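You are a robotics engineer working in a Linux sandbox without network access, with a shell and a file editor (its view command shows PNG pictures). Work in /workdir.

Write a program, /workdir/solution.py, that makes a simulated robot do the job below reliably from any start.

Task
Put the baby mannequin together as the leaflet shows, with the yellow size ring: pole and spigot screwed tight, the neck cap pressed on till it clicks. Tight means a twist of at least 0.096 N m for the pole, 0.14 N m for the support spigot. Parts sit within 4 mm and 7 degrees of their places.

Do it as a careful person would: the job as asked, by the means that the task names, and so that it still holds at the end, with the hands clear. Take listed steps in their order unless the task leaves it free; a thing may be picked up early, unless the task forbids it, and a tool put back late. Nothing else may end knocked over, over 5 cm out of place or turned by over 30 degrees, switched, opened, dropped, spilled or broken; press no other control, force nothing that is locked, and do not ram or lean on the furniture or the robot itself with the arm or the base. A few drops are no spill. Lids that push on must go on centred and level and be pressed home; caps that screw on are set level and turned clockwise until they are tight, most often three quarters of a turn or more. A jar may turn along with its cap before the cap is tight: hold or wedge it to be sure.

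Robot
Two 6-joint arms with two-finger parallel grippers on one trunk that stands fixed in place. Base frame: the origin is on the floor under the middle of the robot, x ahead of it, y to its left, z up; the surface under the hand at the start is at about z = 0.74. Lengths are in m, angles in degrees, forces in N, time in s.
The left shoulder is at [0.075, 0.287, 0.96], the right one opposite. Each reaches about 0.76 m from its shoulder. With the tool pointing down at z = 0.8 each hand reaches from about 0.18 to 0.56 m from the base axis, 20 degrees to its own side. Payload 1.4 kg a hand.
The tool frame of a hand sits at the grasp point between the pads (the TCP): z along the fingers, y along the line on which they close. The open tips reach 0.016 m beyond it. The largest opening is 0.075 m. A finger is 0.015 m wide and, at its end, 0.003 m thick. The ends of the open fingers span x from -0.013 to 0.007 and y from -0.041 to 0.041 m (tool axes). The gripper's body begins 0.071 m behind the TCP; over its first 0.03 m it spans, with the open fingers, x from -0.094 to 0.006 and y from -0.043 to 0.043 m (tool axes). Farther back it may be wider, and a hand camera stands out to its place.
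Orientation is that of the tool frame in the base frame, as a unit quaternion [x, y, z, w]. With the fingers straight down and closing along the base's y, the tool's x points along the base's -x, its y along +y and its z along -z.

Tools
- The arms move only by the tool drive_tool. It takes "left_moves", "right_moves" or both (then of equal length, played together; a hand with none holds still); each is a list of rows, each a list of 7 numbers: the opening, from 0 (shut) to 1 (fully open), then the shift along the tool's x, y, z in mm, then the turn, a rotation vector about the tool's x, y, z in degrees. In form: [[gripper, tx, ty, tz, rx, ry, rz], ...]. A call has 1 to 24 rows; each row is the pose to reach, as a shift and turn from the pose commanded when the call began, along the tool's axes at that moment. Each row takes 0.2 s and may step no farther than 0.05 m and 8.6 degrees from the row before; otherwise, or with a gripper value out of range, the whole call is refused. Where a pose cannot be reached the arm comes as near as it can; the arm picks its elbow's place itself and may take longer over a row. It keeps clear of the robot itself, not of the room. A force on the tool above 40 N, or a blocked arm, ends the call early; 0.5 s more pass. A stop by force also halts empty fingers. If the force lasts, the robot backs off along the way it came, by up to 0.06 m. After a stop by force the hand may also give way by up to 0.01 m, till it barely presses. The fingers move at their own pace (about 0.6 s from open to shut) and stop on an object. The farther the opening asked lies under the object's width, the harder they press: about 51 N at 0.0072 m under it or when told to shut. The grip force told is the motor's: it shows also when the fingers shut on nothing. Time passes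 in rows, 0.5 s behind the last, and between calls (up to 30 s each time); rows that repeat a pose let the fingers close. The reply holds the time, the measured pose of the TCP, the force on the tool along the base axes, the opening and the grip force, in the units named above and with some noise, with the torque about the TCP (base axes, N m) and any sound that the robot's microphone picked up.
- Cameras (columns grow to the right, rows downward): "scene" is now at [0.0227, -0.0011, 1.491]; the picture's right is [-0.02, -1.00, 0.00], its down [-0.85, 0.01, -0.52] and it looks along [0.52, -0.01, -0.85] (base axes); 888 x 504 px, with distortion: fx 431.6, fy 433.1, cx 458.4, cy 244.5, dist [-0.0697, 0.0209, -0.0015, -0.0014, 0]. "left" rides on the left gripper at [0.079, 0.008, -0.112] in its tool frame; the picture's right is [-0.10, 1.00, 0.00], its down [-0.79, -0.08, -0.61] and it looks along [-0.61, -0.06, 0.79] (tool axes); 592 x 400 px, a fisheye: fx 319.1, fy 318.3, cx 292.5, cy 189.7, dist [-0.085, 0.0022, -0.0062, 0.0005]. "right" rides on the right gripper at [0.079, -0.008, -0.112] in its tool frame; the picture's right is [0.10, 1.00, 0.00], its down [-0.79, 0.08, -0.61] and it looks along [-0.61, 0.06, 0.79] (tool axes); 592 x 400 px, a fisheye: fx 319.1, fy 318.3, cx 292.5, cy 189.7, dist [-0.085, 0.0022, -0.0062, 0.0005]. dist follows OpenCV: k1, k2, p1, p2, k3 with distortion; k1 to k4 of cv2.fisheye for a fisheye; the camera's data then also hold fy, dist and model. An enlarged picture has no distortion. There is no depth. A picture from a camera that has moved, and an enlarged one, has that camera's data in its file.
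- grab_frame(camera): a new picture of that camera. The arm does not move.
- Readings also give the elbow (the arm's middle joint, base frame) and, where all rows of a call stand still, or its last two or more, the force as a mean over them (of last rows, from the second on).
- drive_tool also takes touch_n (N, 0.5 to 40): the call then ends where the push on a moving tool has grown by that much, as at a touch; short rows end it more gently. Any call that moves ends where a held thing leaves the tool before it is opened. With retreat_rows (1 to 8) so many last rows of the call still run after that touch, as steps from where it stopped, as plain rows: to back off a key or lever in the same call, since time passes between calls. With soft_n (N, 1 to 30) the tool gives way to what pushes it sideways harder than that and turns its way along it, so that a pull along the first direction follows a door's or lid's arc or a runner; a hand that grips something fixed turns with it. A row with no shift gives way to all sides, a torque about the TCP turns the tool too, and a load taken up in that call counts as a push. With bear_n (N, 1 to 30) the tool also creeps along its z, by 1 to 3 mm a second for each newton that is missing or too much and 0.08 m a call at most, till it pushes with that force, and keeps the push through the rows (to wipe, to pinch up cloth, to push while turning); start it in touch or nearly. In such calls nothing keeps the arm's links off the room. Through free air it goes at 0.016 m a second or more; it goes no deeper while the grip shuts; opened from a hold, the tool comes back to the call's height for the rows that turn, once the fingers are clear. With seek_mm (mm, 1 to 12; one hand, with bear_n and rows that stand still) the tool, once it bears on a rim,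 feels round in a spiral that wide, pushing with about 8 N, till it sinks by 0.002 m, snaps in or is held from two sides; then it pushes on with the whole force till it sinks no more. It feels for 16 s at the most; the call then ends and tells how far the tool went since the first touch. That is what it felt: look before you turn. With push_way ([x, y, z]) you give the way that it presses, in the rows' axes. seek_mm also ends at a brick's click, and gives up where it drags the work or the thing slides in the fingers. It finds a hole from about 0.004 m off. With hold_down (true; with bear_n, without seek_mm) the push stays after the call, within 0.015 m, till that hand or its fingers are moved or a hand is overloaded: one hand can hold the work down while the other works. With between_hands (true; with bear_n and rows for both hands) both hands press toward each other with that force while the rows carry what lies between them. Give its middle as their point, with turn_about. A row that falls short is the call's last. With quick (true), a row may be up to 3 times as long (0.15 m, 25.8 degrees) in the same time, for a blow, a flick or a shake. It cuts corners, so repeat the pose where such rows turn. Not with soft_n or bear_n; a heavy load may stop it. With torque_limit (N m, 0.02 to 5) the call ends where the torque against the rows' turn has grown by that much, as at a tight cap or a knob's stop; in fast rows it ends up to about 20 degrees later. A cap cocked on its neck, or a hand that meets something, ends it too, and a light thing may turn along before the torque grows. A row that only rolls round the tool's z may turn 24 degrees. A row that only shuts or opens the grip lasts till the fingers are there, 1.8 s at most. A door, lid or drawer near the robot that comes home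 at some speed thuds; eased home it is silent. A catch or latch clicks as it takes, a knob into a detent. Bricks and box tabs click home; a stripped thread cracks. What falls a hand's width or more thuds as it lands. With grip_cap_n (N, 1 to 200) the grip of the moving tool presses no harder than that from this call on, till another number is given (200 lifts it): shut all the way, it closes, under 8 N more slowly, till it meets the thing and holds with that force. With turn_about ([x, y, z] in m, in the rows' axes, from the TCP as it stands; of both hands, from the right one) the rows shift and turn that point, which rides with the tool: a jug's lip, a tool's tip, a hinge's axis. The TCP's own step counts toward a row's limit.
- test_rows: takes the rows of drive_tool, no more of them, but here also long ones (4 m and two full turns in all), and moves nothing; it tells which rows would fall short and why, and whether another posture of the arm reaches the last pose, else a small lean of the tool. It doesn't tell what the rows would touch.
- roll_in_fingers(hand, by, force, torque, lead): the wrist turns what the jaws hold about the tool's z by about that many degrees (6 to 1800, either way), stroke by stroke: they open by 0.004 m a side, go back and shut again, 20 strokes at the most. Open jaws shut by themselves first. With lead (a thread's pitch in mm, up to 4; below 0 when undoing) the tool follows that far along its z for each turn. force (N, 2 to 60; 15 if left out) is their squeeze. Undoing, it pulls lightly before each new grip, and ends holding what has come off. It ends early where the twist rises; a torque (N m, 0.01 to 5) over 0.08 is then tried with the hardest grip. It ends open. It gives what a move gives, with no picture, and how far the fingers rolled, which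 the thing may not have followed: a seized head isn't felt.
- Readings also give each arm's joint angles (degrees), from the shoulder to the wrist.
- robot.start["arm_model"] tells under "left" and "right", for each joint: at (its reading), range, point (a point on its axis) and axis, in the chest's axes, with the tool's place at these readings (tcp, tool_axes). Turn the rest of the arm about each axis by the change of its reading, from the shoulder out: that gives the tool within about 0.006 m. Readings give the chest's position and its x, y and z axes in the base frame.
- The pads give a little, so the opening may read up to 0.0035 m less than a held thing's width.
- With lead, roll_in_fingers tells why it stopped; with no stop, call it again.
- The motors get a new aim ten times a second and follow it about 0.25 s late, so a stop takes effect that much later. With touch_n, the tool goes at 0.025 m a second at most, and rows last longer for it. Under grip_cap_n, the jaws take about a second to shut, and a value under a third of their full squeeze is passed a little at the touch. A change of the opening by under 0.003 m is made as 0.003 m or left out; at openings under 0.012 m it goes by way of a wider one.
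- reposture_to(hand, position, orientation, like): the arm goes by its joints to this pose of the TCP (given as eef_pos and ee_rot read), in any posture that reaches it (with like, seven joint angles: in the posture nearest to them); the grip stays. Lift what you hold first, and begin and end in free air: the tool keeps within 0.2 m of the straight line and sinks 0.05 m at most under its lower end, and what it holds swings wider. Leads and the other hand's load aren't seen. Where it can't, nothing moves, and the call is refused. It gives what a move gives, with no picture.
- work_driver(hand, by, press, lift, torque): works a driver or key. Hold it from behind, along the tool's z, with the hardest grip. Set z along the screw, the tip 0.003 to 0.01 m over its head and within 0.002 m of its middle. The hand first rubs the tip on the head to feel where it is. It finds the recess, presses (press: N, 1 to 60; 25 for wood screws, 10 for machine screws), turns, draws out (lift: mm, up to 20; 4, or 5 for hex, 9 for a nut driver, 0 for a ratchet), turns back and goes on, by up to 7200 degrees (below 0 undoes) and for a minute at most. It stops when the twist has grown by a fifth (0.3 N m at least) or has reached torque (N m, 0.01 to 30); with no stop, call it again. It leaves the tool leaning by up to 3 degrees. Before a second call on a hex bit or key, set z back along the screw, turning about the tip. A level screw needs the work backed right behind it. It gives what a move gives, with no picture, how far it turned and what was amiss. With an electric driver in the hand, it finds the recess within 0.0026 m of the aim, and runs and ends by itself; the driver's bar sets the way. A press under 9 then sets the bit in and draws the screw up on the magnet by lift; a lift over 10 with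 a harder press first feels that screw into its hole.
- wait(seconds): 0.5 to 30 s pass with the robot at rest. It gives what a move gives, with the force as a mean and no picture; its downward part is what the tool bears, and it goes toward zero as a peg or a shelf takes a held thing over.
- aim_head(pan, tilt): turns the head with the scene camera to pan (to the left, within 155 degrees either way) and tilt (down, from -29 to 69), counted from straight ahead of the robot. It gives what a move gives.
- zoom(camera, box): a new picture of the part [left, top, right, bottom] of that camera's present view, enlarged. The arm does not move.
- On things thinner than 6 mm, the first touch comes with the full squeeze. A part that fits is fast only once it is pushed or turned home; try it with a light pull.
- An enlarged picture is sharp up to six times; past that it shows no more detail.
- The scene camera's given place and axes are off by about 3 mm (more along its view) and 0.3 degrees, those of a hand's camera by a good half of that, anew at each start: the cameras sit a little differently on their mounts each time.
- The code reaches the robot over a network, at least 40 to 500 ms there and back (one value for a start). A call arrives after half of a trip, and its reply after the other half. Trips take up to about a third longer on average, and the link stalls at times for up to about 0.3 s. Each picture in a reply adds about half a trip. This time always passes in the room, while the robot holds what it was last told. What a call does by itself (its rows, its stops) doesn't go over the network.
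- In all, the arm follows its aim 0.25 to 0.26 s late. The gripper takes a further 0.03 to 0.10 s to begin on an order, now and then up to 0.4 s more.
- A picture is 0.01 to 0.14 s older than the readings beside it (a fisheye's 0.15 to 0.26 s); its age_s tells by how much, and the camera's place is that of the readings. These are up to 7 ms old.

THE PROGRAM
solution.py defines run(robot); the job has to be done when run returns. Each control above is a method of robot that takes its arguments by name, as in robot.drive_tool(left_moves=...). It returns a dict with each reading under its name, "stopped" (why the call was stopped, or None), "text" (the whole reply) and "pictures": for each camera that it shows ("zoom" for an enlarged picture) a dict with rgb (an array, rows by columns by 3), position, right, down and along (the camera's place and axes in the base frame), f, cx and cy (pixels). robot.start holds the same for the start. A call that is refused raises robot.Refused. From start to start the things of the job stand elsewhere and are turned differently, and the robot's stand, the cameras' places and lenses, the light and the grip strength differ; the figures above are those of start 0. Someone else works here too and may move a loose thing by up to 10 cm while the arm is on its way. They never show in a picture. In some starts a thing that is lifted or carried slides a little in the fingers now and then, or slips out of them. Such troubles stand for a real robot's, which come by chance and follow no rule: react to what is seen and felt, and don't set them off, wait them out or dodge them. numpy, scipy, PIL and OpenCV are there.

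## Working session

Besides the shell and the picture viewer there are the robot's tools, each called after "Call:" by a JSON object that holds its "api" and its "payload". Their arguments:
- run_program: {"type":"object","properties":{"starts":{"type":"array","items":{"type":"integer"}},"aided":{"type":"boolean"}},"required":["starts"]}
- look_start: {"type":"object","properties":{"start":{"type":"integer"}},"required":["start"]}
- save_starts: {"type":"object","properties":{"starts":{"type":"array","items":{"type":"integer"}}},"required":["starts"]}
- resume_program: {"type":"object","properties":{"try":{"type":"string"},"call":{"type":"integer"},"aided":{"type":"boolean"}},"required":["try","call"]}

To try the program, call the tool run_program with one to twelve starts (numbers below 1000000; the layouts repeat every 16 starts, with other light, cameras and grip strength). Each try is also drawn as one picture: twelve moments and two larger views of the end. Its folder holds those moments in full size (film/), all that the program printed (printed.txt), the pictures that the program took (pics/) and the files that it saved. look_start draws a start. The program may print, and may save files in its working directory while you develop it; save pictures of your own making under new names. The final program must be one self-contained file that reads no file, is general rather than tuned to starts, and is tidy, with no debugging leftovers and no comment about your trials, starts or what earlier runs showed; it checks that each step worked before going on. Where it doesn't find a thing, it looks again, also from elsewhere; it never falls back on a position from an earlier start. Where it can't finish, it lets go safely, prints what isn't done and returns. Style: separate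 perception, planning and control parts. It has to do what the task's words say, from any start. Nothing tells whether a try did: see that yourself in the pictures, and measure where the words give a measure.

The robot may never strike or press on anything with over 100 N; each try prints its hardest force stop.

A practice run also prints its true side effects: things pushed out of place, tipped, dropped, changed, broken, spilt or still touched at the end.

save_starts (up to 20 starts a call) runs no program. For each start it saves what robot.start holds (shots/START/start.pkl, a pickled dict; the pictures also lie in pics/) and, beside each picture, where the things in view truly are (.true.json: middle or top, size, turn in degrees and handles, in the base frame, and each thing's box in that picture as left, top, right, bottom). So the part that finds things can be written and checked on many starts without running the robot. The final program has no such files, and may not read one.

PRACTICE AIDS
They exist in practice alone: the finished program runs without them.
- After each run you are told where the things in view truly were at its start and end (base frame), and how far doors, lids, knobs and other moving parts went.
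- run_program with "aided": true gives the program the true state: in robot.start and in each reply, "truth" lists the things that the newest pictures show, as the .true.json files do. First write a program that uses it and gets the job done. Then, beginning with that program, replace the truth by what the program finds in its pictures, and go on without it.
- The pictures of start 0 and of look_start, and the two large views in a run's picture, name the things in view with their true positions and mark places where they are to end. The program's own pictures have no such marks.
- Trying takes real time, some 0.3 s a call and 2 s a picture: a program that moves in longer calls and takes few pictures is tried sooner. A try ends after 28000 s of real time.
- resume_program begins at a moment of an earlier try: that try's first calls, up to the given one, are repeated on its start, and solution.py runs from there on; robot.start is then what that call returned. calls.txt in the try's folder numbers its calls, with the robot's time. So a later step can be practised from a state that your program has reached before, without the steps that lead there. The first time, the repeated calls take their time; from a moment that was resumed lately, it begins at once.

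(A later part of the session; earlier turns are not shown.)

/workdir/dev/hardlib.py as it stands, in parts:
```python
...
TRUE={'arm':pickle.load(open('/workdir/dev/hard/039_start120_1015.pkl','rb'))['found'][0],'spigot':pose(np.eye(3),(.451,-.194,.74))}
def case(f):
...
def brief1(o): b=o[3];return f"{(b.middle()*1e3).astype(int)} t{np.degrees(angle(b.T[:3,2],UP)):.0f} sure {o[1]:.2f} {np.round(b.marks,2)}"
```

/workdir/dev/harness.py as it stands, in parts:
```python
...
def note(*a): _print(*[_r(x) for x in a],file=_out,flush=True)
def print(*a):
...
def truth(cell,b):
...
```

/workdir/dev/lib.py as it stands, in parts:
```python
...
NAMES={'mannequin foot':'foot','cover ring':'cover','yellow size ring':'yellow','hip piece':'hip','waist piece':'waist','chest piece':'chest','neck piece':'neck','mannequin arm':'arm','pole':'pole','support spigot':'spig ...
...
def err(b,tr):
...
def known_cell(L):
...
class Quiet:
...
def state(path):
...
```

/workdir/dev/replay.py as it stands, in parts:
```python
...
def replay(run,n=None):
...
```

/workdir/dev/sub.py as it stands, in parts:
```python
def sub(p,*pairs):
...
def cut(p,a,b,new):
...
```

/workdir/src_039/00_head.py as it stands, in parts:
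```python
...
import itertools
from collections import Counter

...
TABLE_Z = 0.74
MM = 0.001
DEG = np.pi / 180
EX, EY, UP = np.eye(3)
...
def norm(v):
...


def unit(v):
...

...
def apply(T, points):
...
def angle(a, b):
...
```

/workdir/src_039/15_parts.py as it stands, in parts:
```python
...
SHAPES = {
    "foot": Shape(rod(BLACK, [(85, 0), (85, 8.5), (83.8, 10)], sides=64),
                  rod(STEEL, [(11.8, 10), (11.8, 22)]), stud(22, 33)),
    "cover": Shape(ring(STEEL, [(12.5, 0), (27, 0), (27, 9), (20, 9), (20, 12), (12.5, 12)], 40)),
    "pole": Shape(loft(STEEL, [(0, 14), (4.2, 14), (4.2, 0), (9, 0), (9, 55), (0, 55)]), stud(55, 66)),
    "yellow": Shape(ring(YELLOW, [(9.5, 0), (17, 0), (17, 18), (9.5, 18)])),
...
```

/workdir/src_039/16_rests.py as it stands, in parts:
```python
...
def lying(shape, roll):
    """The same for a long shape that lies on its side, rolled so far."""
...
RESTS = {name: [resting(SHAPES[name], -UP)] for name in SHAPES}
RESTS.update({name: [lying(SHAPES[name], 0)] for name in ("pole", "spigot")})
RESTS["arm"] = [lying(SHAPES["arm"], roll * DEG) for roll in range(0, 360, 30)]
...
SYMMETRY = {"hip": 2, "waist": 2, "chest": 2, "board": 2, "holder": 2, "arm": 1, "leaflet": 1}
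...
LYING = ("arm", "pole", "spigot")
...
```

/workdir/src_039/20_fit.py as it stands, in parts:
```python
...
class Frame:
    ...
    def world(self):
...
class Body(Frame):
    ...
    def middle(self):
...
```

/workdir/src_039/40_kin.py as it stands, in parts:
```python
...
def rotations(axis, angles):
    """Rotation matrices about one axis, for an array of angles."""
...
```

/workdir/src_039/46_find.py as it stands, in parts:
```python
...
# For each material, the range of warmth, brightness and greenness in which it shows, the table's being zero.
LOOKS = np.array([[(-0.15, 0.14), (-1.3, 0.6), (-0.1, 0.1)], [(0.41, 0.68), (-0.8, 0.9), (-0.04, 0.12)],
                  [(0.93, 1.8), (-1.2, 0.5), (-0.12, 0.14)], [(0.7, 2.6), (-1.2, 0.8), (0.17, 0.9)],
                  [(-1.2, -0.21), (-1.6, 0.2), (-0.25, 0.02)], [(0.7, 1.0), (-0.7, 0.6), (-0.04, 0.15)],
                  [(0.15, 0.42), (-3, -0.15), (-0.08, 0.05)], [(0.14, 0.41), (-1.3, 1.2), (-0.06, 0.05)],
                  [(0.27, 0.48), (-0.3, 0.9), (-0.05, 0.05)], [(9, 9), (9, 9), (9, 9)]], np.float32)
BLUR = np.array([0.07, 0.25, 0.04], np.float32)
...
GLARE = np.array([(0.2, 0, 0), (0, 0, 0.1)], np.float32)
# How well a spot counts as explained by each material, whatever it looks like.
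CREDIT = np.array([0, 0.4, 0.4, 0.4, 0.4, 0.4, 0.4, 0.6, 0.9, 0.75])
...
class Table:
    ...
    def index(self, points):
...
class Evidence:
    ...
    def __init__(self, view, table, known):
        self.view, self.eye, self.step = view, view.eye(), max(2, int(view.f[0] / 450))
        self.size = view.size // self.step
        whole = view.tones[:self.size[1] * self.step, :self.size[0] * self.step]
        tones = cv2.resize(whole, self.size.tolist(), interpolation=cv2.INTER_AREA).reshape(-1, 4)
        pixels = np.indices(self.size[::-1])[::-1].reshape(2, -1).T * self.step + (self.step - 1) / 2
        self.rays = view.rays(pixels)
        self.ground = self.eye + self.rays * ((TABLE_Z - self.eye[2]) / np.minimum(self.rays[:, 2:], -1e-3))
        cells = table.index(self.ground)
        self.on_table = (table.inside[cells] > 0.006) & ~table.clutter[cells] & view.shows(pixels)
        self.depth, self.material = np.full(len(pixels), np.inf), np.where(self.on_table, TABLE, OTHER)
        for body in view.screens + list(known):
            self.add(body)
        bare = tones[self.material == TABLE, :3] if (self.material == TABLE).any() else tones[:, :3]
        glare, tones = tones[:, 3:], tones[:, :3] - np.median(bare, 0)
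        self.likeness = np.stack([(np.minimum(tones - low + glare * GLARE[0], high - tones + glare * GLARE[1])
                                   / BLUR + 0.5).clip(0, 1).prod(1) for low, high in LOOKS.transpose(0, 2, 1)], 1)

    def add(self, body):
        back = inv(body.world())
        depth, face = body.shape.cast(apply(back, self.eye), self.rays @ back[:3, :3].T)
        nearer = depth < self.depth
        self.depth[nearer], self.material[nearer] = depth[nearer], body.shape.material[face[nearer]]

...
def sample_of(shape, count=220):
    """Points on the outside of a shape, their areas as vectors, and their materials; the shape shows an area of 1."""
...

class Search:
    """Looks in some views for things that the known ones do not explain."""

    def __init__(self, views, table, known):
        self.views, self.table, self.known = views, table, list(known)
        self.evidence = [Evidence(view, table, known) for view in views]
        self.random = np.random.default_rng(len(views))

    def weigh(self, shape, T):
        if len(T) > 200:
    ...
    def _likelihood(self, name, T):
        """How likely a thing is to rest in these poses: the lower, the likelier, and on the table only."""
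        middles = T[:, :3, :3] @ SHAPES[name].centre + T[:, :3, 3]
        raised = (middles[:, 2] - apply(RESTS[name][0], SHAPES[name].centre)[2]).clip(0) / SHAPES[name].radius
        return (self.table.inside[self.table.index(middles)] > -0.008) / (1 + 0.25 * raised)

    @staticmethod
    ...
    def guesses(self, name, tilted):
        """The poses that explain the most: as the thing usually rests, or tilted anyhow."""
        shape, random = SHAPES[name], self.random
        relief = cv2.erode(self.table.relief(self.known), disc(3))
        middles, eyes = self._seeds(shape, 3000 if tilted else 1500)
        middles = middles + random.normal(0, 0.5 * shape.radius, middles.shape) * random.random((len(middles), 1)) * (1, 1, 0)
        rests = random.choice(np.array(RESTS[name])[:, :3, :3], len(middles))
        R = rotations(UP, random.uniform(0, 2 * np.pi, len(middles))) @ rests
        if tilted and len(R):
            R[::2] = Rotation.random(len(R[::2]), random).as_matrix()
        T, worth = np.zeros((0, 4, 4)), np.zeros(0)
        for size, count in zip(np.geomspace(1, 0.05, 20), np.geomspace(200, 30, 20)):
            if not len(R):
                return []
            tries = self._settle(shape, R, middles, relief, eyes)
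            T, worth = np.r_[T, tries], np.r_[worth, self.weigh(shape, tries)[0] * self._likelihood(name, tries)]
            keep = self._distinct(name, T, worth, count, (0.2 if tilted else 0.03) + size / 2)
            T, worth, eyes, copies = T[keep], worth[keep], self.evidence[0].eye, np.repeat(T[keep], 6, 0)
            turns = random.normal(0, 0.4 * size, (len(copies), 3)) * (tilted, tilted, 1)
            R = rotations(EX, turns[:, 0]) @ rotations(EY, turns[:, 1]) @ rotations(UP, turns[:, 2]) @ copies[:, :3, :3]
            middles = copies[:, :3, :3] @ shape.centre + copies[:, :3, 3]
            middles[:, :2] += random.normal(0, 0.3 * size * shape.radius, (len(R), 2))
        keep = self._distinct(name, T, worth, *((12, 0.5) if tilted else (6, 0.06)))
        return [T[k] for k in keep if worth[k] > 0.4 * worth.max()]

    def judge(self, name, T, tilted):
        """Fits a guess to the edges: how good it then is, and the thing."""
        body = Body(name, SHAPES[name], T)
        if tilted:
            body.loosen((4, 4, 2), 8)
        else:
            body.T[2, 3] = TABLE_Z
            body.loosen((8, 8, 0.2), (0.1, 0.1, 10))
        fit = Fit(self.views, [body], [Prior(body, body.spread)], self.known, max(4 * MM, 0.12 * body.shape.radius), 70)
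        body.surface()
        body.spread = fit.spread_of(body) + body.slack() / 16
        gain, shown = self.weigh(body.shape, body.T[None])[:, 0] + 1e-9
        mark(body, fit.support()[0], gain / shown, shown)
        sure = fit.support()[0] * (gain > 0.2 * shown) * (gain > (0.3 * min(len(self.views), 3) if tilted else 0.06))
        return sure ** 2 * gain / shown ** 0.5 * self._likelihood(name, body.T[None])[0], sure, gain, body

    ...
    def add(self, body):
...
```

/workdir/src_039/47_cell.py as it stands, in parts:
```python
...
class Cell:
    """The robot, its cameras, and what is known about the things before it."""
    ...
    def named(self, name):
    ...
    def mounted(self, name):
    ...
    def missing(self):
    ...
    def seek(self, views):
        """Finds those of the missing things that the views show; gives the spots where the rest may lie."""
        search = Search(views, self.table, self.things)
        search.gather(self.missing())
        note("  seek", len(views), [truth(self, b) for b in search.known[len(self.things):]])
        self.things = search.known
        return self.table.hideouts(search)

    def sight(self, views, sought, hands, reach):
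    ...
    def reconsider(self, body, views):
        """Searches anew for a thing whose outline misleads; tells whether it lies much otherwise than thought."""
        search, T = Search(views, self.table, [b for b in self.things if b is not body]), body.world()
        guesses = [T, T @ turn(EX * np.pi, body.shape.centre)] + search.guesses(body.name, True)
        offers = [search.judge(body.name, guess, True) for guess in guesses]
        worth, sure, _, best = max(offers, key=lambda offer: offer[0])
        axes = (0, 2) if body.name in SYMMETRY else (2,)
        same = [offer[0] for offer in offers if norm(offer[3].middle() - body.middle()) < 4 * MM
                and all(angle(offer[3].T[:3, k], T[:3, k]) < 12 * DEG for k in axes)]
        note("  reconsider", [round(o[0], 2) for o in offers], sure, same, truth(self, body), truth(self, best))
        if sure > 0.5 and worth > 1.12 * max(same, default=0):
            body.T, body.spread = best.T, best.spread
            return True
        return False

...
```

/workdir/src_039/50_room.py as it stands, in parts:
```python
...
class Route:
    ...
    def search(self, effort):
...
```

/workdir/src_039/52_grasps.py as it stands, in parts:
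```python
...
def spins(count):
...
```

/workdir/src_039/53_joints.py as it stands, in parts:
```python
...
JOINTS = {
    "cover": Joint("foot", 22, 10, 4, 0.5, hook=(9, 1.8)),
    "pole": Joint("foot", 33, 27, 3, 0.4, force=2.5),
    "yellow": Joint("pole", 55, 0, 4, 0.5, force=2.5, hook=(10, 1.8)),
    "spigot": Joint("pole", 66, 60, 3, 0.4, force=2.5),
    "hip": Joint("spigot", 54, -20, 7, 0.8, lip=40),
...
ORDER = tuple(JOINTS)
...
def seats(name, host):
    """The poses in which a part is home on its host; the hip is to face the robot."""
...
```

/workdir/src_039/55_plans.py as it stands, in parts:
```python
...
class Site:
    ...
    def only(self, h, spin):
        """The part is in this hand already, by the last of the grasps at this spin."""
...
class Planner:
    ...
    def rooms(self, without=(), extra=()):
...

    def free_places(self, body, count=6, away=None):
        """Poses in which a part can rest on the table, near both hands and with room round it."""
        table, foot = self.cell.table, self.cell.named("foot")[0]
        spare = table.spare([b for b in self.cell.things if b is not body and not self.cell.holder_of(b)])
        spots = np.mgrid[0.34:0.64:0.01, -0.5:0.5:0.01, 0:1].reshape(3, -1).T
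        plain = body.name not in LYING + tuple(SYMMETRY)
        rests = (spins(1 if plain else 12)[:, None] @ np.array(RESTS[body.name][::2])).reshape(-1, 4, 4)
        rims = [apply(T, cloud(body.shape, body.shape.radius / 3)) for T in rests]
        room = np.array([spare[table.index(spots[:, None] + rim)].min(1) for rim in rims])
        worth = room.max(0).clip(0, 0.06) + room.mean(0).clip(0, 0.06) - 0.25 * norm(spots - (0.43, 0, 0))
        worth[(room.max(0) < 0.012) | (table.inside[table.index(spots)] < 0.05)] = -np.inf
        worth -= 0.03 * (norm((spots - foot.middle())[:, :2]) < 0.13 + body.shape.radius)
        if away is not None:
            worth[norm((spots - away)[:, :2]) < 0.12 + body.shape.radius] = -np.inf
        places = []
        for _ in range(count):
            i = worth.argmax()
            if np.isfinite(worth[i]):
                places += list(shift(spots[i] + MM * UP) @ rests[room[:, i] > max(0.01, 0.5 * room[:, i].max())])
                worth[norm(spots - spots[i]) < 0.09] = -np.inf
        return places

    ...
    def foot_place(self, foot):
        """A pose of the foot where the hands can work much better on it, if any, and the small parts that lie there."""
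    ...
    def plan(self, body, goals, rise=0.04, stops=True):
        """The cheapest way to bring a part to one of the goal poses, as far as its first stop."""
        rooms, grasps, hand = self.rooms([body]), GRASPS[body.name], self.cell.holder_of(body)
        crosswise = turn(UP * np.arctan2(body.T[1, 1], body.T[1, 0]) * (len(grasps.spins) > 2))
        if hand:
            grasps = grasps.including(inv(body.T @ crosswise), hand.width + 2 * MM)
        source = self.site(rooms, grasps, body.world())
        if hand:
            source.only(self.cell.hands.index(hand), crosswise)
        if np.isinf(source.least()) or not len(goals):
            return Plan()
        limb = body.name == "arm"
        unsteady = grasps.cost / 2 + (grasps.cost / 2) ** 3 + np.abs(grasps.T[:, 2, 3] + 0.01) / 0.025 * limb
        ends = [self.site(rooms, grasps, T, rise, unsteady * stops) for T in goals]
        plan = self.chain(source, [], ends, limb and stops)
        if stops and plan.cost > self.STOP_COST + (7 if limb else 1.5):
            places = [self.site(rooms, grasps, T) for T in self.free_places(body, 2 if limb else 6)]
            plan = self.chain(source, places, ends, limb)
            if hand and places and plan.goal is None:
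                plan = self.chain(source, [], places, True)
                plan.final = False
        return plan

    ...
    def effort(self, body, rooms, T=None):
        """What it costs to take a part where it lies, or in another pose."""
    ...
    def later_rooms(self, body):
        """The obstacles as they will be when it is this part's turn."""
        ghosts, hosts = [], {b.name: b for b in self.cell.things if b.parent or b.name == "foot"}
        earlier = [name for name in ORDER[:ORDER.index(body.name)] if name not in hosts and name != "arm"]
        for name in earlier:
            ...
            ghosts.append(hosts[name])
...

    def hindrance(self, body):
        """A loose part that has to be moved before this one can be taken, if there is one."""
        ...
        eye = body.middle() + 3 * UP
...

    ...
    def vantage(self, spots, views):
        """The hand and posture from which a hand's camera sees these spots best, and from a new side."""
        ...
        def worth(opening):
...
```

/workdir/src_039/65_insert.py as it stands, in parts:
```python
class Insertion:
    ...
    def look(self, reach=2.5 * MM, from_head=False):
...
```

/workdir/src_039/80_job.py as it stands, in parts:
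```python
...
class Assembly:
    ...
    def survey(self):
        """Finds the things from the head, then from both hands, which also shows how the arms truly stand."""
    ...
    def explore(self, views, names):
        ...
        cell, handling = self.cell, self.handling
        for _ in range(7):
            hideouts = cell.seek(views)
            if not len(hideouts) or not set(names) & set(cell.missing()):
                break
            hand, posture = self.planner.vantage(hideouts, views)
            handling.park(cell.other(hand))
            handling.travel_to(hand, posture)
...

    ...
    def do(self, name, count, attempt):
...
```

```bash
cd /workdir && cp -r src /tmp/src_old && python - <<'E'
import sys; sys.path.insert(0,'dev')
from sub import sub,cut
sub('src/00_head.py',("from collections import Counter","from collections import Counter, namedtuple"))
sub('src/16_rests.py',("RESTS.update({name: [lying(SHAPES[name], 0)] for name in (\"pole\", \"spigot\")})","RESTS.update({name: [lying(SHAPES[name], 0)] for name in (\"pole\", \"spigot\")})"))
sub('src/46_find.py',
("[(0.41, 0.68), (-0.8, 0.9), (-0.04, 0.12)]","[(0.41, 0.68), (-1.2, 0.9), (-0.04, 0.12)]"),
('''# How well a spot counts''','''# How much less warm each material may look in deep shade.
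SHADE = np.outer([0, 0.16, 0, 0, 0, 0, 0.06, 0, 0, 0], (1, 0, 0)).astype(np.float32)
# How well a spot counts'''),
('''        self.likeness = np.stack([(np.minimum(tones - low + glare * GLARE[0], high - tones + glare * GLARE[1])
                                   / BLUR + 0.5).clip(0, 1).prod(1) for low, high in LOOKS.transpose(0, 2, 1)], 1)
''','''        shade = (tones[:, 1:2] / -0.7).clip(0, 1)
        margins = (np.minimum(tones - low + glare * GLARE[0] + shade * cooling, high - tones + glare * GLARE[1])
                   for (low, high), cooling in zip(LOOKS.transpose(0, 2, 1), SHADE))
        self.likeness = np.stack([(margin / BLUR + 0.5).clip(0, 1).prod(1) for margin in margins], 1)
'''),
('''class Search:
''','''# A guess after its fit: its rank, the share of its outline that was found, the area it explains, and if that will do.
Offer = namedtuple("Offer", "worth support gain convincing body")


class Search:
'''),
('''        self.random = np.random.default_rng(len(views))

    def weigh(self, shape''','''        self.random, self.rejected = np.random.default_rng(len(views)), []

    def weigh(self, shape'''),
('''        """How likely a thing is to rest in these poses: the lower, the likelier, and on the table only."""
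        middles = T[:, :3, :3] @ SHAPES[name].centre + T[:, :3, 3]
        raised = (middles[:, 2] - apply(RESTS[name][0], SHAPES[name].centre)[2]).clip(0) / SHAPES[name].radius
        return (self.table.inside[self.table.index(middles)] > -0.008) / (1 + 0.25 * raised)
''','''        """How likely a thing is to rest in these poses: on the table, low, and not where it was sought in vain."""
        shape = SHAPES[name]
        middles = T[:, :3, :3] @ shape.centre + T[:, :3, 3]
        raised = (middles[:, 2] - apply(RESTS[name][0], shape.centre)[2]).clip(0) / shape.radius
        vain = np.reshape([o.body.middle() for o in self.rejected if o.body.name == name and o.support < 0.35], (-1, 3))
        barren = (cdist(middles, vain) < 1.2 * shape.radius).any(1)
        return (self.table.inside[self.table.index(middles)] > -0.008) / (1 + 0.25 * raised + 2 * barren)
'''),
('''            R[::2] = Rotation.random(len(R[::2]), random).as_matrix()
''','''            R[::2] = Rotation.random(len(R[::2]), random).as_matrix()
            R[1::8] = rotations(UP, random.uniform(0, 2 * np.pi, len(R[1::8])))
'''))
cut('src/46_find.py','''        sure = fit.support()[0] * (gain''','''    def add(self, body):
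        self.known''','''        support, likelihood = fit.support()[0], self._likelihood(name, body.T[None])[0]
        convincing = gain > max(0.2 * shown, 0.3 * min(len(self.views), 3) if tilted else 0.06)
        return Offer(convincing * support ** 2 * gain / shown ** 0.5 * likelihood, support, gain, convincing, body)

    def gather(self, names, least=0.55):
        """Finds a thing for each name, the surest first, and gives the names that are left."""
        names, failures = list(names), 0
        while names and failures < 3:
            offers, left = [], len(names)
            for name in dict.fromkeys(names):
                tilted = failures > 0 or name in LYING
                offers += [self.judge(name, T, tilted) for T in self.guesses(name, tilted)]
            passed = set()
            for _, support, gain, convincing, body in sorted(offers, key=lambda offer: -offer.worth):
                if convincing and support > least and body.name in names and body.name not in passed:
                    passed.add(body.name)
                    if self.weigh(body.shape, body.T[None])[0, 0] > 0.75 * gain:
                        names.remove(body.name)
                        self.add(body)
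            failures, self.rejected = (failures + 1, self.rejected + offers) if len(names) == left else (0, [])
        return names

    def suspects(self):
        """Points on those rejected guesses that deserve a closer look."""
        offers = sorted(self.rejected, key=lambda offer: -offer.support * offer.gain.clip(0) ** 0.25)[:3]
        return np.reshape([point for o in offers if o.support > 0.35
                           for point in apply(o.body.T, sample_of(o.body.shape)[0][::8])], (-1, 3))

''')
sub('src/47_cell.py',
('''        """Finds those of the missing things that the views show; gives the spots where the rest may lie."""''',
 '''        """Finds the missing things that the views show; gives the spots where the rest may show, or may be hidden."""'''),
('''        return self.table.hideouts(search)
''','''        return [spots for spots in (search.suspects(), self.table.hideouts(search)) if len(spots)]
'''),
('''        worth, sure, _, best = max(offers, key=lambda offer: offer[0])
        axes = (0, 2) if body.name in SYMMETRY else (2,)
        same = [offer[0] for offer in offers if norm(offer[3].middle() - body.middle()) < 4 * MM
                and all(angle(offer[3].T[:3, k], T[:3, k]) < 12 * DEG for k in axes)]
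        note("  reconsider", [round(o[0], 2) for o in offers], sure, same, truth(self, body), truth(self, best))
        if sure > 0.5 and worth > 1.12 * max(same, default=0):
            body.T, body.spread = best.T, best.spread
''','''        best = max(offers, key=lambda offer: offer.worth)
        axes = (0, 2) if body.name in SYMMETRY else (2,)
        same = [offer.worth for offer in offers if norm(offer.body.middle() - body.middle()) < 4 * MM
                and all(angle(offer.body.T[:3, k], T[:3, k]) < 12 * DEG for k in axes)]
        note("  reconsider", [round(o[0], 2) for o in offers], best.support, same, truth(self, body), truth(self, best.body))
        if best.support > 0.5 and best.worth > 1.12 * max(same + [0]):
            body.T, body.spread = best.body.T, best.body.spread
'''))
sub('src/80_job.py',
('''        for _ in range(7):
            hideouts = cell.seek(views)
            if not len(hideouts) or not set(names) & set(cell.missing()):
                break
            hand, posture = self.planner.vantage(hideouts, views)
''','''        for look in range(8):
            targets = cell.seek(views)
            if not targets or not set(names) & set(cell.missing()) or look == 7:
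                break
            hand, posture = self.planner.vantage(targets[look % len(targets)], views)
'''))
E
sed -i 's/def brief1(o): b=o\[3\];return f"\(.*\) sure {o\[1\]:.2f}/def brief1(o): b=o.body;return f"\1 {\x27OK\x27 if o.convincing and o.support>.55 else \x27--\x27}/' dev/hardlib.py; tail -1 dev/hardlib.py
cat > /tmp/t.py <<'E'
import sys;sys.path.insert(0,'/workdir/dev')
from hardlib import *
for f in sorted(glob.glob('dev/hard/*.pkl')):
    name,views,t,things=case(f);T=TRUE[name];print(f)
    for k in (1,3,5,7):
        s=Search(views[:k],t,things);t0=time.time()
        print(k,'true',brief1(s.judge(name,T,True)),end=' | ')
        left=s.gather([name])
        print('FOUND' if not left else 'suspects',[brief1(o) for o in sorted(s.rejected,key=lambda offer: -offer.support * offer.gain.clip(0) ** 0.25)[:3]] if left else (truth(Cell(Quiet(pickle.load(open('runs/039_start117/start.pkl','rb')))),s.known[-1]),np.round(s.known[-1].marks,2)),round(time.time()-t0))
E
export OMP_NUM_THREADS=1 OPENBLAS_NUM_THREADS=1; time python /tmp/t.py
```

```text
def brief1(o): b=o.body;return f"{(b.middle()*1e3).astype(int)} t{np.degrees(angle(b.T[:3,2],UP)):.0f} {'OK' if o.convincing and o.support>.55 else '--'} {np.round(b.marks,2)}"
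dev/hard/039_start117_412.pkl
1 true [ 450 -193  767] t0 -- [0.79 0.29 0.9 ] | suspects ['[ 450 -193  769] t116 -- [0.59 0.34 0.85]', '[ 459 -181  752] t96 -- [0.44 0.44 0.75]', '[738 774 754] t89 -- [0.42 0.24 1.08]'] 3
3 true [ 451 -194  766] t0 -- [0.78 0.26 1.03] | suspects ['[ 449 -193  769] t1 -- [0.82 0.33 1.1 ]', '[ 444 -190  769] t14 -- [0.49 0.38 1.06]', '[ 454 -179  753] t92 -- [0.49 0.29 0.76]'] 6
5 true [ 450 -193  767] t0 -- [0.77 0.28 1.13] | suspects ['[ 450 -193  767] t0 -- [0.77 0.36 1.12]', '[ 450 -193  767] t1 -- [0.72 0.33 1.12]', '[ 462 -182  753] t93 -- [0.4  0.29 0.91]'] 9
7 true [ 450 -193  767] t0 -- [0.77 0.28 1.13] | suspects ['[ 450 -193  767] t0 -- [0.78 0.29 1.15]', '[ 450 -193  767] t0 -- [0.77 0.3  1.17]', '[ 449 -191  768] t9 -- [0.47 0.32 1.13]'] 12
dev/hard/039_start117_456.pkl
1 true [ 450 -193  767] t0 -- [0.79 0.3  0.9 ] | FOUND ('<spigot [ 450 -194  768] t0>', array([0.84, 0.36, 0.92])) 2
3 true [ 450 -193  767] t0 -- [0.78 0.33 1.12] | suspects ['[ 450 -193  767] t0 -- [0.79 0.35 1.11]', '[ 450 -193  767] t0 -- [0.8  0.32 1.1 ]', '[ 445 -190  776] t120 -- [0.52 0.34 1.01]'] 6
5 true [ 450 -193  767] t0 -- [0.76 0.24 1.87] | suspects ['[ 450 -193  767] t0 -- [0.81 0.27 1.86]', '[ 450 -193  767] t0 -- [0.76 0.28 1.87]', '[ 455 -194  769] t17 -- [0.52 0.13 2.16]'] 8
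7 true [ 450 -193  767] t0 -- [0.77 0.27 2.7 ] | suspects ['[ 450 -193  767] t0 -- [0.77 0.23 2.76]', '[ 450 -193  767] t0 -- [0.76 0.21 2.75]', '[ 450 -193  767] t0 -- [0.76 0.18 2.75]'] 11
dev/hard/039_start120_1015.pkl
1 true [ 694 -266  812] t3 -- [0.75 0.55 0.29] | suspects ['[ 692 -267  813] t4 -- [0.76 0.59 0.27]', '[ 734 -283  775] t85 -- [0.65 0.65 0.35]', '[ 740 -282  776] t89 -- [0.67 0.61 0.33]'] 2
3 true [ 694 -266  812] t5 -- [0.61 0.34 1.24] | suspects ['[ 695 -267  812] t5 -- [0.6  0.34 1.24]', '[ 694 -266  812] t5 -- [0.6  0.34 1.23]', '[ 695 -267  812] t4 -- [0.59 0.33 1.24]'] 4
5 true [ 695 -267  812] t3 OK [0.61 0.54 2.07] | FOUND ('<arm [ 695 -267  812] t3>', array([0.6 , 0.52, 2.09])) 3
7 true [ 694 -266  812] t3 OK [0.64 0.63 3.21] | FOUND ('<arm [ 695 -267  812] t3>', array([0.66, 0.63, 3.19])) 4
dev/hard/039_start120_900.pkl
1 true [ 693 -266  812] t3 -- [0.75 0.56 0.3 ] | suspects ['[ 741 -281  775] t85 -- [0.61 0.74 0.28]', '[ 741 -286  774] t96 -- [0.58 0.74 0.32]', '[ 741 -282  774] t87 -- [0.59 0.55 0.37]'] 2
3 true [ 694 -267  812] t5 -- [0.57 0.38 1.21] | suspects ['[ 694 -267  813] t7 -- [0.58 0.46 1.18]', '[ 695 -267  812] t5 -- [0.61 0.34 1.24]', '[ 694 -267  813] t6 -- [0.58 0.43 1.2 ]'] 4
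5 true [ 694 -266  812] t4 -- [0.63 0.42 1.98] | FOUND ('<arm [ 693 -268  814] t7>', array([0.58, 0.48, 1.92])) 2
7 true [ 694 -266  812] t4 OK [0.65 0.48 2.34] | FOUND ('<arm [ 694 -267  812] t3>', array([0.63, 0.5 , 2.32])) 4
dev/hard/039_start120_943.pkl
1 true [ 694 -267  812] t3 -- [0.76 0.56 0.29] | suspects ['[ 738 -283  776] t88 -- [0.66 0.76 0.33]', '[ 694 -265  812] t4 -- [0.64 0.57 0.34]', '[ 693 -268  813] t8 -- [0.59 0.62 0.31]'] 2
3 true [ 694 -266  812] t5 -- [0.6  0.34 1.25] | suspects ['[ 694 -267  813] t7 -- [0.56 0.45 1.18]', '[ 694 -266  812] t5 -- [0.59 0.34 1.25]', '[ 694 -267  813] t7 -- [0.56 0.41 1.19]'] 5
5 true [ 694 -266  812] t4 -- [0.66 0.48 1.85] | FOUND ('<arm [ 694 -267  813] t5>', array([0.63, 0.54, 1.85])) 3
7 true [ 694 -266  812] t4 OK [0.68 0.53 2.62] | FOUND ('<arm [ 694 -267  813] t5>', array([0.66, 0.57, 2.62])) 4
real	2m1.607s
user	2m0.315s
sys	0m0.549s
```

```bash
cd /workdir && python - <<'E'
import sys; sys.path.insert(0,'dev')
from sub import sub,cut
sub('src/46_find.py',('''        convincing = gain > max(0.2 * shown, 0.3 * min(len(self.views), 3) if tilted else 0.06)
''','''        enough = 0.3 * min(len(self.views), 3) if tilted else 0.06
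        convincing = gain > 0.2 * shown and (gain > enough or support > 0.75 and shown > 0.8)
'''))
E
cat > dev/surveys.py <<'E'
# replays the surveys of runs with the present src; prints what is missing or wrong
import sys;sys.path.insert(0,'/workdir/dev')
import replay as R
from replay import *
import lib
lib.note=lambda *a:None
for D in sys.argv[1:]:
    job=replay(os.path.basename(D));c=job.cell;t0=time.time();tr=[t for t in c.robot.start['truth'] if t['name'] in NAMES];first=[]
    old=c.seek
    def seek(v):
        r=old(v);first.append(list(c.things));return r
    c.seek=seek;end='ok'
    try: job.survey()
    except Diverged as e: end=f'div{e}'
    def bad(things,lim):
        out=[]
        for b in things:
            e=err(b,tr);nums=[abs(float(x)) for x in __import__('re').findall(r'-?\d+',e)]
            if nums and (nums[0]>lim or nums[1]>lim/2 or nums[2]>lim) or not nums and b.name not in('leaflet','holder'): out.append(f'{b.name} {e} {(b.middle()*1e3).astype(int)} {np.round(b.marks,2)}')
        return out
    print(os.path.basename(D),end,len(first),'miss1',list((Counter(c.LARGE+c.SMALL)-Counter(b.name for b in first[0])).elements()),'bad1',bad(first[0],30),'MISS',c.missing(),'BAD',bad(c.things,12),round(time.time()-t0),flush=True)
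E
export OMP_NUM_THREADS=1 OPENBLAS_NUM_THREADS=1; (python dev/surveys.py runs/039_start* runs/035_start8[1-4] > /tmp/s1.txt 2>&1 &) ; python dev/surveys.py runs/036_start* runs/035_start8[6-9] runs/035_start9* > /tmp/s2.txt 2>&1; sleep 5; cat /tmp/s1.txt /tmp/s2.txt | cut -c1-330
```

```text
Still running in the background as job /tmp/bash_jobs.1000/9b59fece0b06 (pid 15019).
```

```bash
cd /workdir; cat /tmp/s1.txt /tmp/s2.txt | cut -c1-330; ps aux | grep surveys | head -3
```

```text
039_start112 ok 2 miss1 [] bad1 [] MISS [] BAD [] 44
039_start113 ok 2 miss1 [] bad1 [] MISS [] BAD [] 34
039_start114 ok 2 miss1 [] bad1 [] MISS [] BAD [] 35
039_start115 ok 2 miss1 [] bad1 [] MISS [] BAD [] 39
039_start116 ok 2 miss1 [] bad1 [] MISS [] BAD ['spigot e4,6 t-16 [689  95 758] [0.65 0.51 6.06]'] 41
039_start117 ok 2 miss1 [] bad1 [] MISS [] BAD [] 46
039_start118 ok 2 miss1 [] bad1 [] MISS [] BAD [] 41
039_start119 ok 2 miss1 [] bad1 [] MISS [] BAD [] 44
039_start120 ok 2 miss1 ['arm'] bad1 ['pole e23,24 t74 [496 -96 772] [0.67 0.44 0.85]'] MISS [] BAD [] 48
039_start121 ok 2 miss1 [] bad1 [] MISS [] BAD [] 40
035_start81 ok 2 miss1 [] bad1 [] MISS [] BAD [] 41
035_start82 ok 2 miss1 [] bad1 [] MISS [] BAD [] 31
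035_start83 ok 2 miss1 [] bad1 ['arm e20,-13 t104 y-39 [ 586 -158  796] [0.57 0.83 0.46]'] MISS [] BAD [] 35
035_start84 ok 2 miss1 [] bad1 [] MISS [] BAD [] 42
036_start101 ok 2 miss1 [] bad1 [] MISS [] BAD [] 40
036_start102 ok 2 miss1 [] bad1 [] MISS [] BAD [] 33
036_start103 ok 2 miss1 [] bad1 [] MISS [] BAD [] 34
036_start104 ok 2 miss1 ['arm'] bad1 [] MISS [] BAD [] 39
036_start106 ok 2 miss1 [] bad1 [] MISS [] BAD [] 40
036_start107 ok 2 miss1 ['pole'] bad1 [] MISS [] BAD ['pole e13,5 t13 [ 670 -263  753] [0.56 0.32 3.39]'] 49
036_start108 ok 2 miss1 [] bad1 [] MISS [] BAD ['pole e10,14 t-26 [ 498 -195  762] [0.61 0.39 2.62]'] 52
036_start109 ok 2 miss1 [] bad1 [] MISS [] BAD [] 40
036_start110 ok 2 miss1 [] bad1 [] MISS [] BAD [] 43
036_start96 ok 2 miss1 [] bad1 [] MISS [] BAD [] 41
035_start86 ok 2 miss1 [] bad1 [] MISS [] BAD [] 40
035_start87 ok 2 miss1 [] bad1 [] MISS [] BAD [] 31
035_start88 ok 2 miss1 ['arm'] bad1 [] MISS [] BAD [] 38
035_start89 ok 2 miss1 [] bad1 [] MISS [] BAD [] 38
035_start94 ok 2 miss1 [] bad1 ['arm e12,15 t36 y-59 [ 674 -186  776] [0.63 0.65 0.75]'] MISS [] BAD [] 41
035_start95 ok 2 miss1 [] bad1 [] MISS [] BAD [] 42
agent    15452  0.0  0.0   4320  2688 ?        S    20:25   0:00 grep surveys
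```

```bash
cd /workdir; python - <<'E'
import sys; sys.path.insert(0,'dev')
from sub import sub,cut
sub('src/55_plans.py',('''        rests = (spins(1 if plain else 12)[:, None] @ np.array(RESTS[body.name][::2])).reshape(-1, 4, 4)
''','''        rests = np.array(RESTS[body.name])
        rests = rests[np.union1d(np.arange(0, len(rests), 2), (rests[:, 2, :3] @ body.world()[2, :3]).argmax())]
        rests = (spins(1 if plain else 12)[:, None] @ rests).reshape(-1, 4, 4)
'''))
E
cat > /tmp/t.py <<'E'
import sys;sys.path.insert(0,'/workdir/dev')
from lib import *
job=state('039_start118/state_0627');c=job.cell;p=job.planner;h=c.hands[0];b=h.load
print([truth(c,x) for x in c.things])
t0=time.time();places=p.free_places(b,6);later=p.later_rooms(b);E=np.array([p.effort(b,later,T) for T in places]);print(len(places),time.time()-t0)
for k,T in enumerate(places):
    pl=p.plan(b,[T],stops=False)
    if pl.goal is not None: print((apply(T,b.shape.centre)*1e3).astype(int),round(pl.cost,1),round(E[k],1))
print(np.unique((np.array([apply(T,b.shape.centre) for T in places])[:,:2]*100).round(),axis=0),(E<2.5).sum(),np.isfinite(E).sum())
t0=time.time();pl=p.plan(b,[T for T,e in zip(places,E) if e<2.5]);print(pl.cost,[x.hand.name for x in pl.holds],pl.final,time.time()-t0)
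E
export OMP_NUM_THREADS=1 OPENBLAS_NUM_THREADS=1; time timeout 400 python /tmp/t.py
```

```text
['<leaflet [906 476 871] t0>', '<foot [395 172 757] t0>', '<waist [590 357 787] t0>', '<board [430 -74 752] t0>', '<chest [545 566 809] t0>', '<hip [391 368 807] t0>', '<holder [ 620 -151  818] t0>', '<yellow [396 172 773] t3>', '<cap [ 409 -385  753] t0>', '<blue [ 474 -192  749] t0>', '<neck [ 443 -271  762] t0>', '<cover [395 171 757] t1>', '<arm [ 693 -123  809] t88>', '<pole [395 173 795] t1>', '<spigot [396 172 845] t1>', '<arm [ 605 -350  765] t98>']
278 68.61736249923706
[560  30 764] 2.8 0.3
[560  30 764] 0.7 0.2
[560  30 764] 2.5 0.2
[610 109 764] 2.2 1.9
[610 109 764] 1.5 0.5
[630 200 764] 1.1 2.1
[ 360 -159  764] 0.6 0.1
[ 360 -250  764] 0.6 0.1
[[ 36. -25.]
 [ 36. -16.]
 [ 49.  -3.]
 [ 56.   3.]
 [ 61.  11.]
 [ 63.  20.]] 251 265
2.0421580101508896 ['left'] True 6.743982553482056
real	1m40.218s
user	1m36.746s
sys	0m2.963s
```

```bash
cd /workdir && python - <<'E'
import sys; sys.path.insert(0,'dev')
from sub import sub,cut
cut('src/55_plans.py','''        ghosts, hosts = [], {b.name''','''    def hindrance(''','''        hosts = {b.name: b for b in self.cell.things if b.parent or b.name == "foot"}
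        earlier, ghosts = [name for name in ORDER[:ORDER.index(body.name)] if name not in hosts], []
        for name in earlier + ["arm"] * (body.name == "arm"):
            ghosts += [Body(name, SHAPES[name], T) for T in seats(name, hosts[JOINTS[name].host])]
            hosts[name] = ghosts[-1]
        return self.rooms([body] + [b for b in self.cell.things if b.name in earlier], ghosts)

''')
sub('src/55_plans.py',('''        if away is not None:
            worth[norm''','''        behind = spots - foot.middle()
        behind = (behind[:, 0] > 0) & (np.abs(behind @ np.cross(UP, unit(foot.middle() * (1, 1, 0)))) < 0.13)
        worth[behind & (lasting or bool(self.cell.mounted("hip")))] = -np.inf
        if away is not None:
            worth[norm'''),
('''    def free_places(self, body, count=6, away=None):
        """Poses in which a part can rest on the table, near both hands and with room round it."""''',
'''    def free_places(self, body, count=6, away=None, lasting=True):
        """Poses in which a part can rest on the table: near both hands, with room round it, not behind the mannequin."""'''),
("self.free_places(body, 2 if limb else 6)]","self.free_places(body, 2 if limb else 6, lasting=False)]"))
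E
cat > /tmp/t.py <<'E'
import sys;sys.path.insert(0,'/workdir/dev')
from lib import *
for L in range(16):
    c=known_cell(L);p=Planner(c);foot=c.named('foot')[0];place,_=p.foot_place(foot)
    if place is not None: foot.T=place;foot.T[2,3]=TABLE_Z
    out=[]
    for n in('arm','neck','pole'):
        b=c.named(n)[0];pl=p.free_places(b);out.append((n,len(np.unique((np.array([apply(T,b.shape.centre) for T in pl])[:,:2]*100).round(),axis=0)) if pl else 0))
    # what clear_the_way would do
    c.things=[b for b in c.things if b.name not in('cover','pole','yellow','spigot')];host=foot
    for n in('cover','pole','yellow','spigot'):
        host=next(b for b in c.things if b.name==JOINTS[n].host);c.things.append(Body(n,SHAPES[n],JOINTS[n].seat,host))
    print(L,out,[(b.name,round(p.effort(b,p.rooms([b])),1),round(p.effort(b,p.later_rooms(b)),1)) for b in c.things if b.name in('arm','neck','cap')],flush=True)
E
export OMP_NUM_THREADS=1 OPENBLAS_NUM_THREADS=1; time timeout 400 python /tmp/t.py | sed 's/np.float64//g'
```

```text
0 [('arm', 6), ('neck', 6), ('pole', 6)] [('neck', (0.0), (0.0)), ('cap', (0.0), (0.0)), ('arm', (0.2), (0.2)), ('arm', (0.1), (0.1))]
1 [('arm', 6), ('neck', 6), ('pole', 6)] [('cap', (0.1), (0.1)), ('neck', (0.0), (0.0)), ('arm', (0.1), (0.7)), ('arm', (0.1), (0.1))]
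2 [('arm', 6), ('neck', 6), ('pole', 6)] [('neck', (0.0), (0.0)), ('cap', (0.4), (0.3)), ('arm', (0.9), (0.9)), ('arm', (0.2), (0.2))]
3 [('arm', 6), ('neck', 6), ('pole', 6)] [('cap', (0.0), (0.0)), ('neck', (1.6), (2.2)), ('arm', (0.1), (0.2)), ('arm', (0.2), (0.2))]
4 [('arm', 6), ('neck', 6), ('pole', 6)] [('neck', (0.1), (0.1)), ('cap', (0.1), (0.0)), ('arm', (0.1), (0.1)), ('arm', (0.0), (0.0))]
5 [('arm', 6), ('neck', 6), ('pole', 6)] [('neck', (1.4), (1.4)), ('cap', (0.1), (0.0)), ('arm', (0.1), (0.1)), ('arm', (0.2), (0.2))]
6 [('arm', 6), ('neck', 6), ('pole', 6)] [('neck', (0.0), (0.0)), ('cap', (0.0), (0.0)), ('arm', (0.2), (0.2)), ('arm', (inf), (inf))]
7 [('arm', 6), ('neck', 6), ('pole', 6)] [('neck', (0.0), (0.0)), ('cap', (0.1), (0.1)), ('arm', (0.3), (0.3)), ('arm', (0.6), (inf))]
8 [('arm', 6), ('neck', 6), ('pole', 6)] [('neck', (0.0), (0.0)), ('cap', (0.1), (0.1)), ('arm', (0.0), (0.0))]
9 [('arm', 6), ('neck', 6), ('pole', 6)] [('neck', (0.0), (0.0)), ('cap', (0.0), (0.0)), ('arm', (0.1), (0.1)), ('arm', (0.2), (0.2))]
10 [('arm', 6), ('neck', 6), ('pole', 6)] [('neck', (0.0), (0.0)), ('cap', (0.3), (0.3)), ('arm', (0.1), (0.1)), ('arm', (0.8), (4.2))]
11 [('arm', 6), ('neck', 6), ('pole', 6)] [('neck', (0.1), (0.1)), ('cap', (0.0), (0.0)), ('arm', (0.5), (1.1)), ('arm', (0.1), (0.9))]
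12 [('arm', 6), ('neck', 6), ('pole', 6)] [('neck', (0.0), (0.0)), ('cap', (0.1), (0.1)), ('arm', (0.4), (0.4)), ('arm', (0.2), (0.2))]
13 [('arm', 6), ('neck', 6), ('pole', 6)] [('neck', (0.0), (0.0)), ('cap', (0.0), (0.0)), ('arm', (0.9), (2.8)), ('arm', (0.3), (0.3))]
14 [('arm', 6), ('neck', 6), ('pole', 6)] [('neck', (0.0), (0.0)), ('cap', (0.1), (0.1)), ('arm', (0.2), (0.8)), ('arm', (1.3), (1.3))]
15 [('arm', 6), ('neck', 6), ('pole', 6)] [('neck', (0.0), (0.0)), ('cap', (0.1), (0.1)), ('arm', (0.2), (inf)), ('arm', (0.1), (0.1))]
real	0m21.547s
user	0m20.911s
sys	0m0.528s
```

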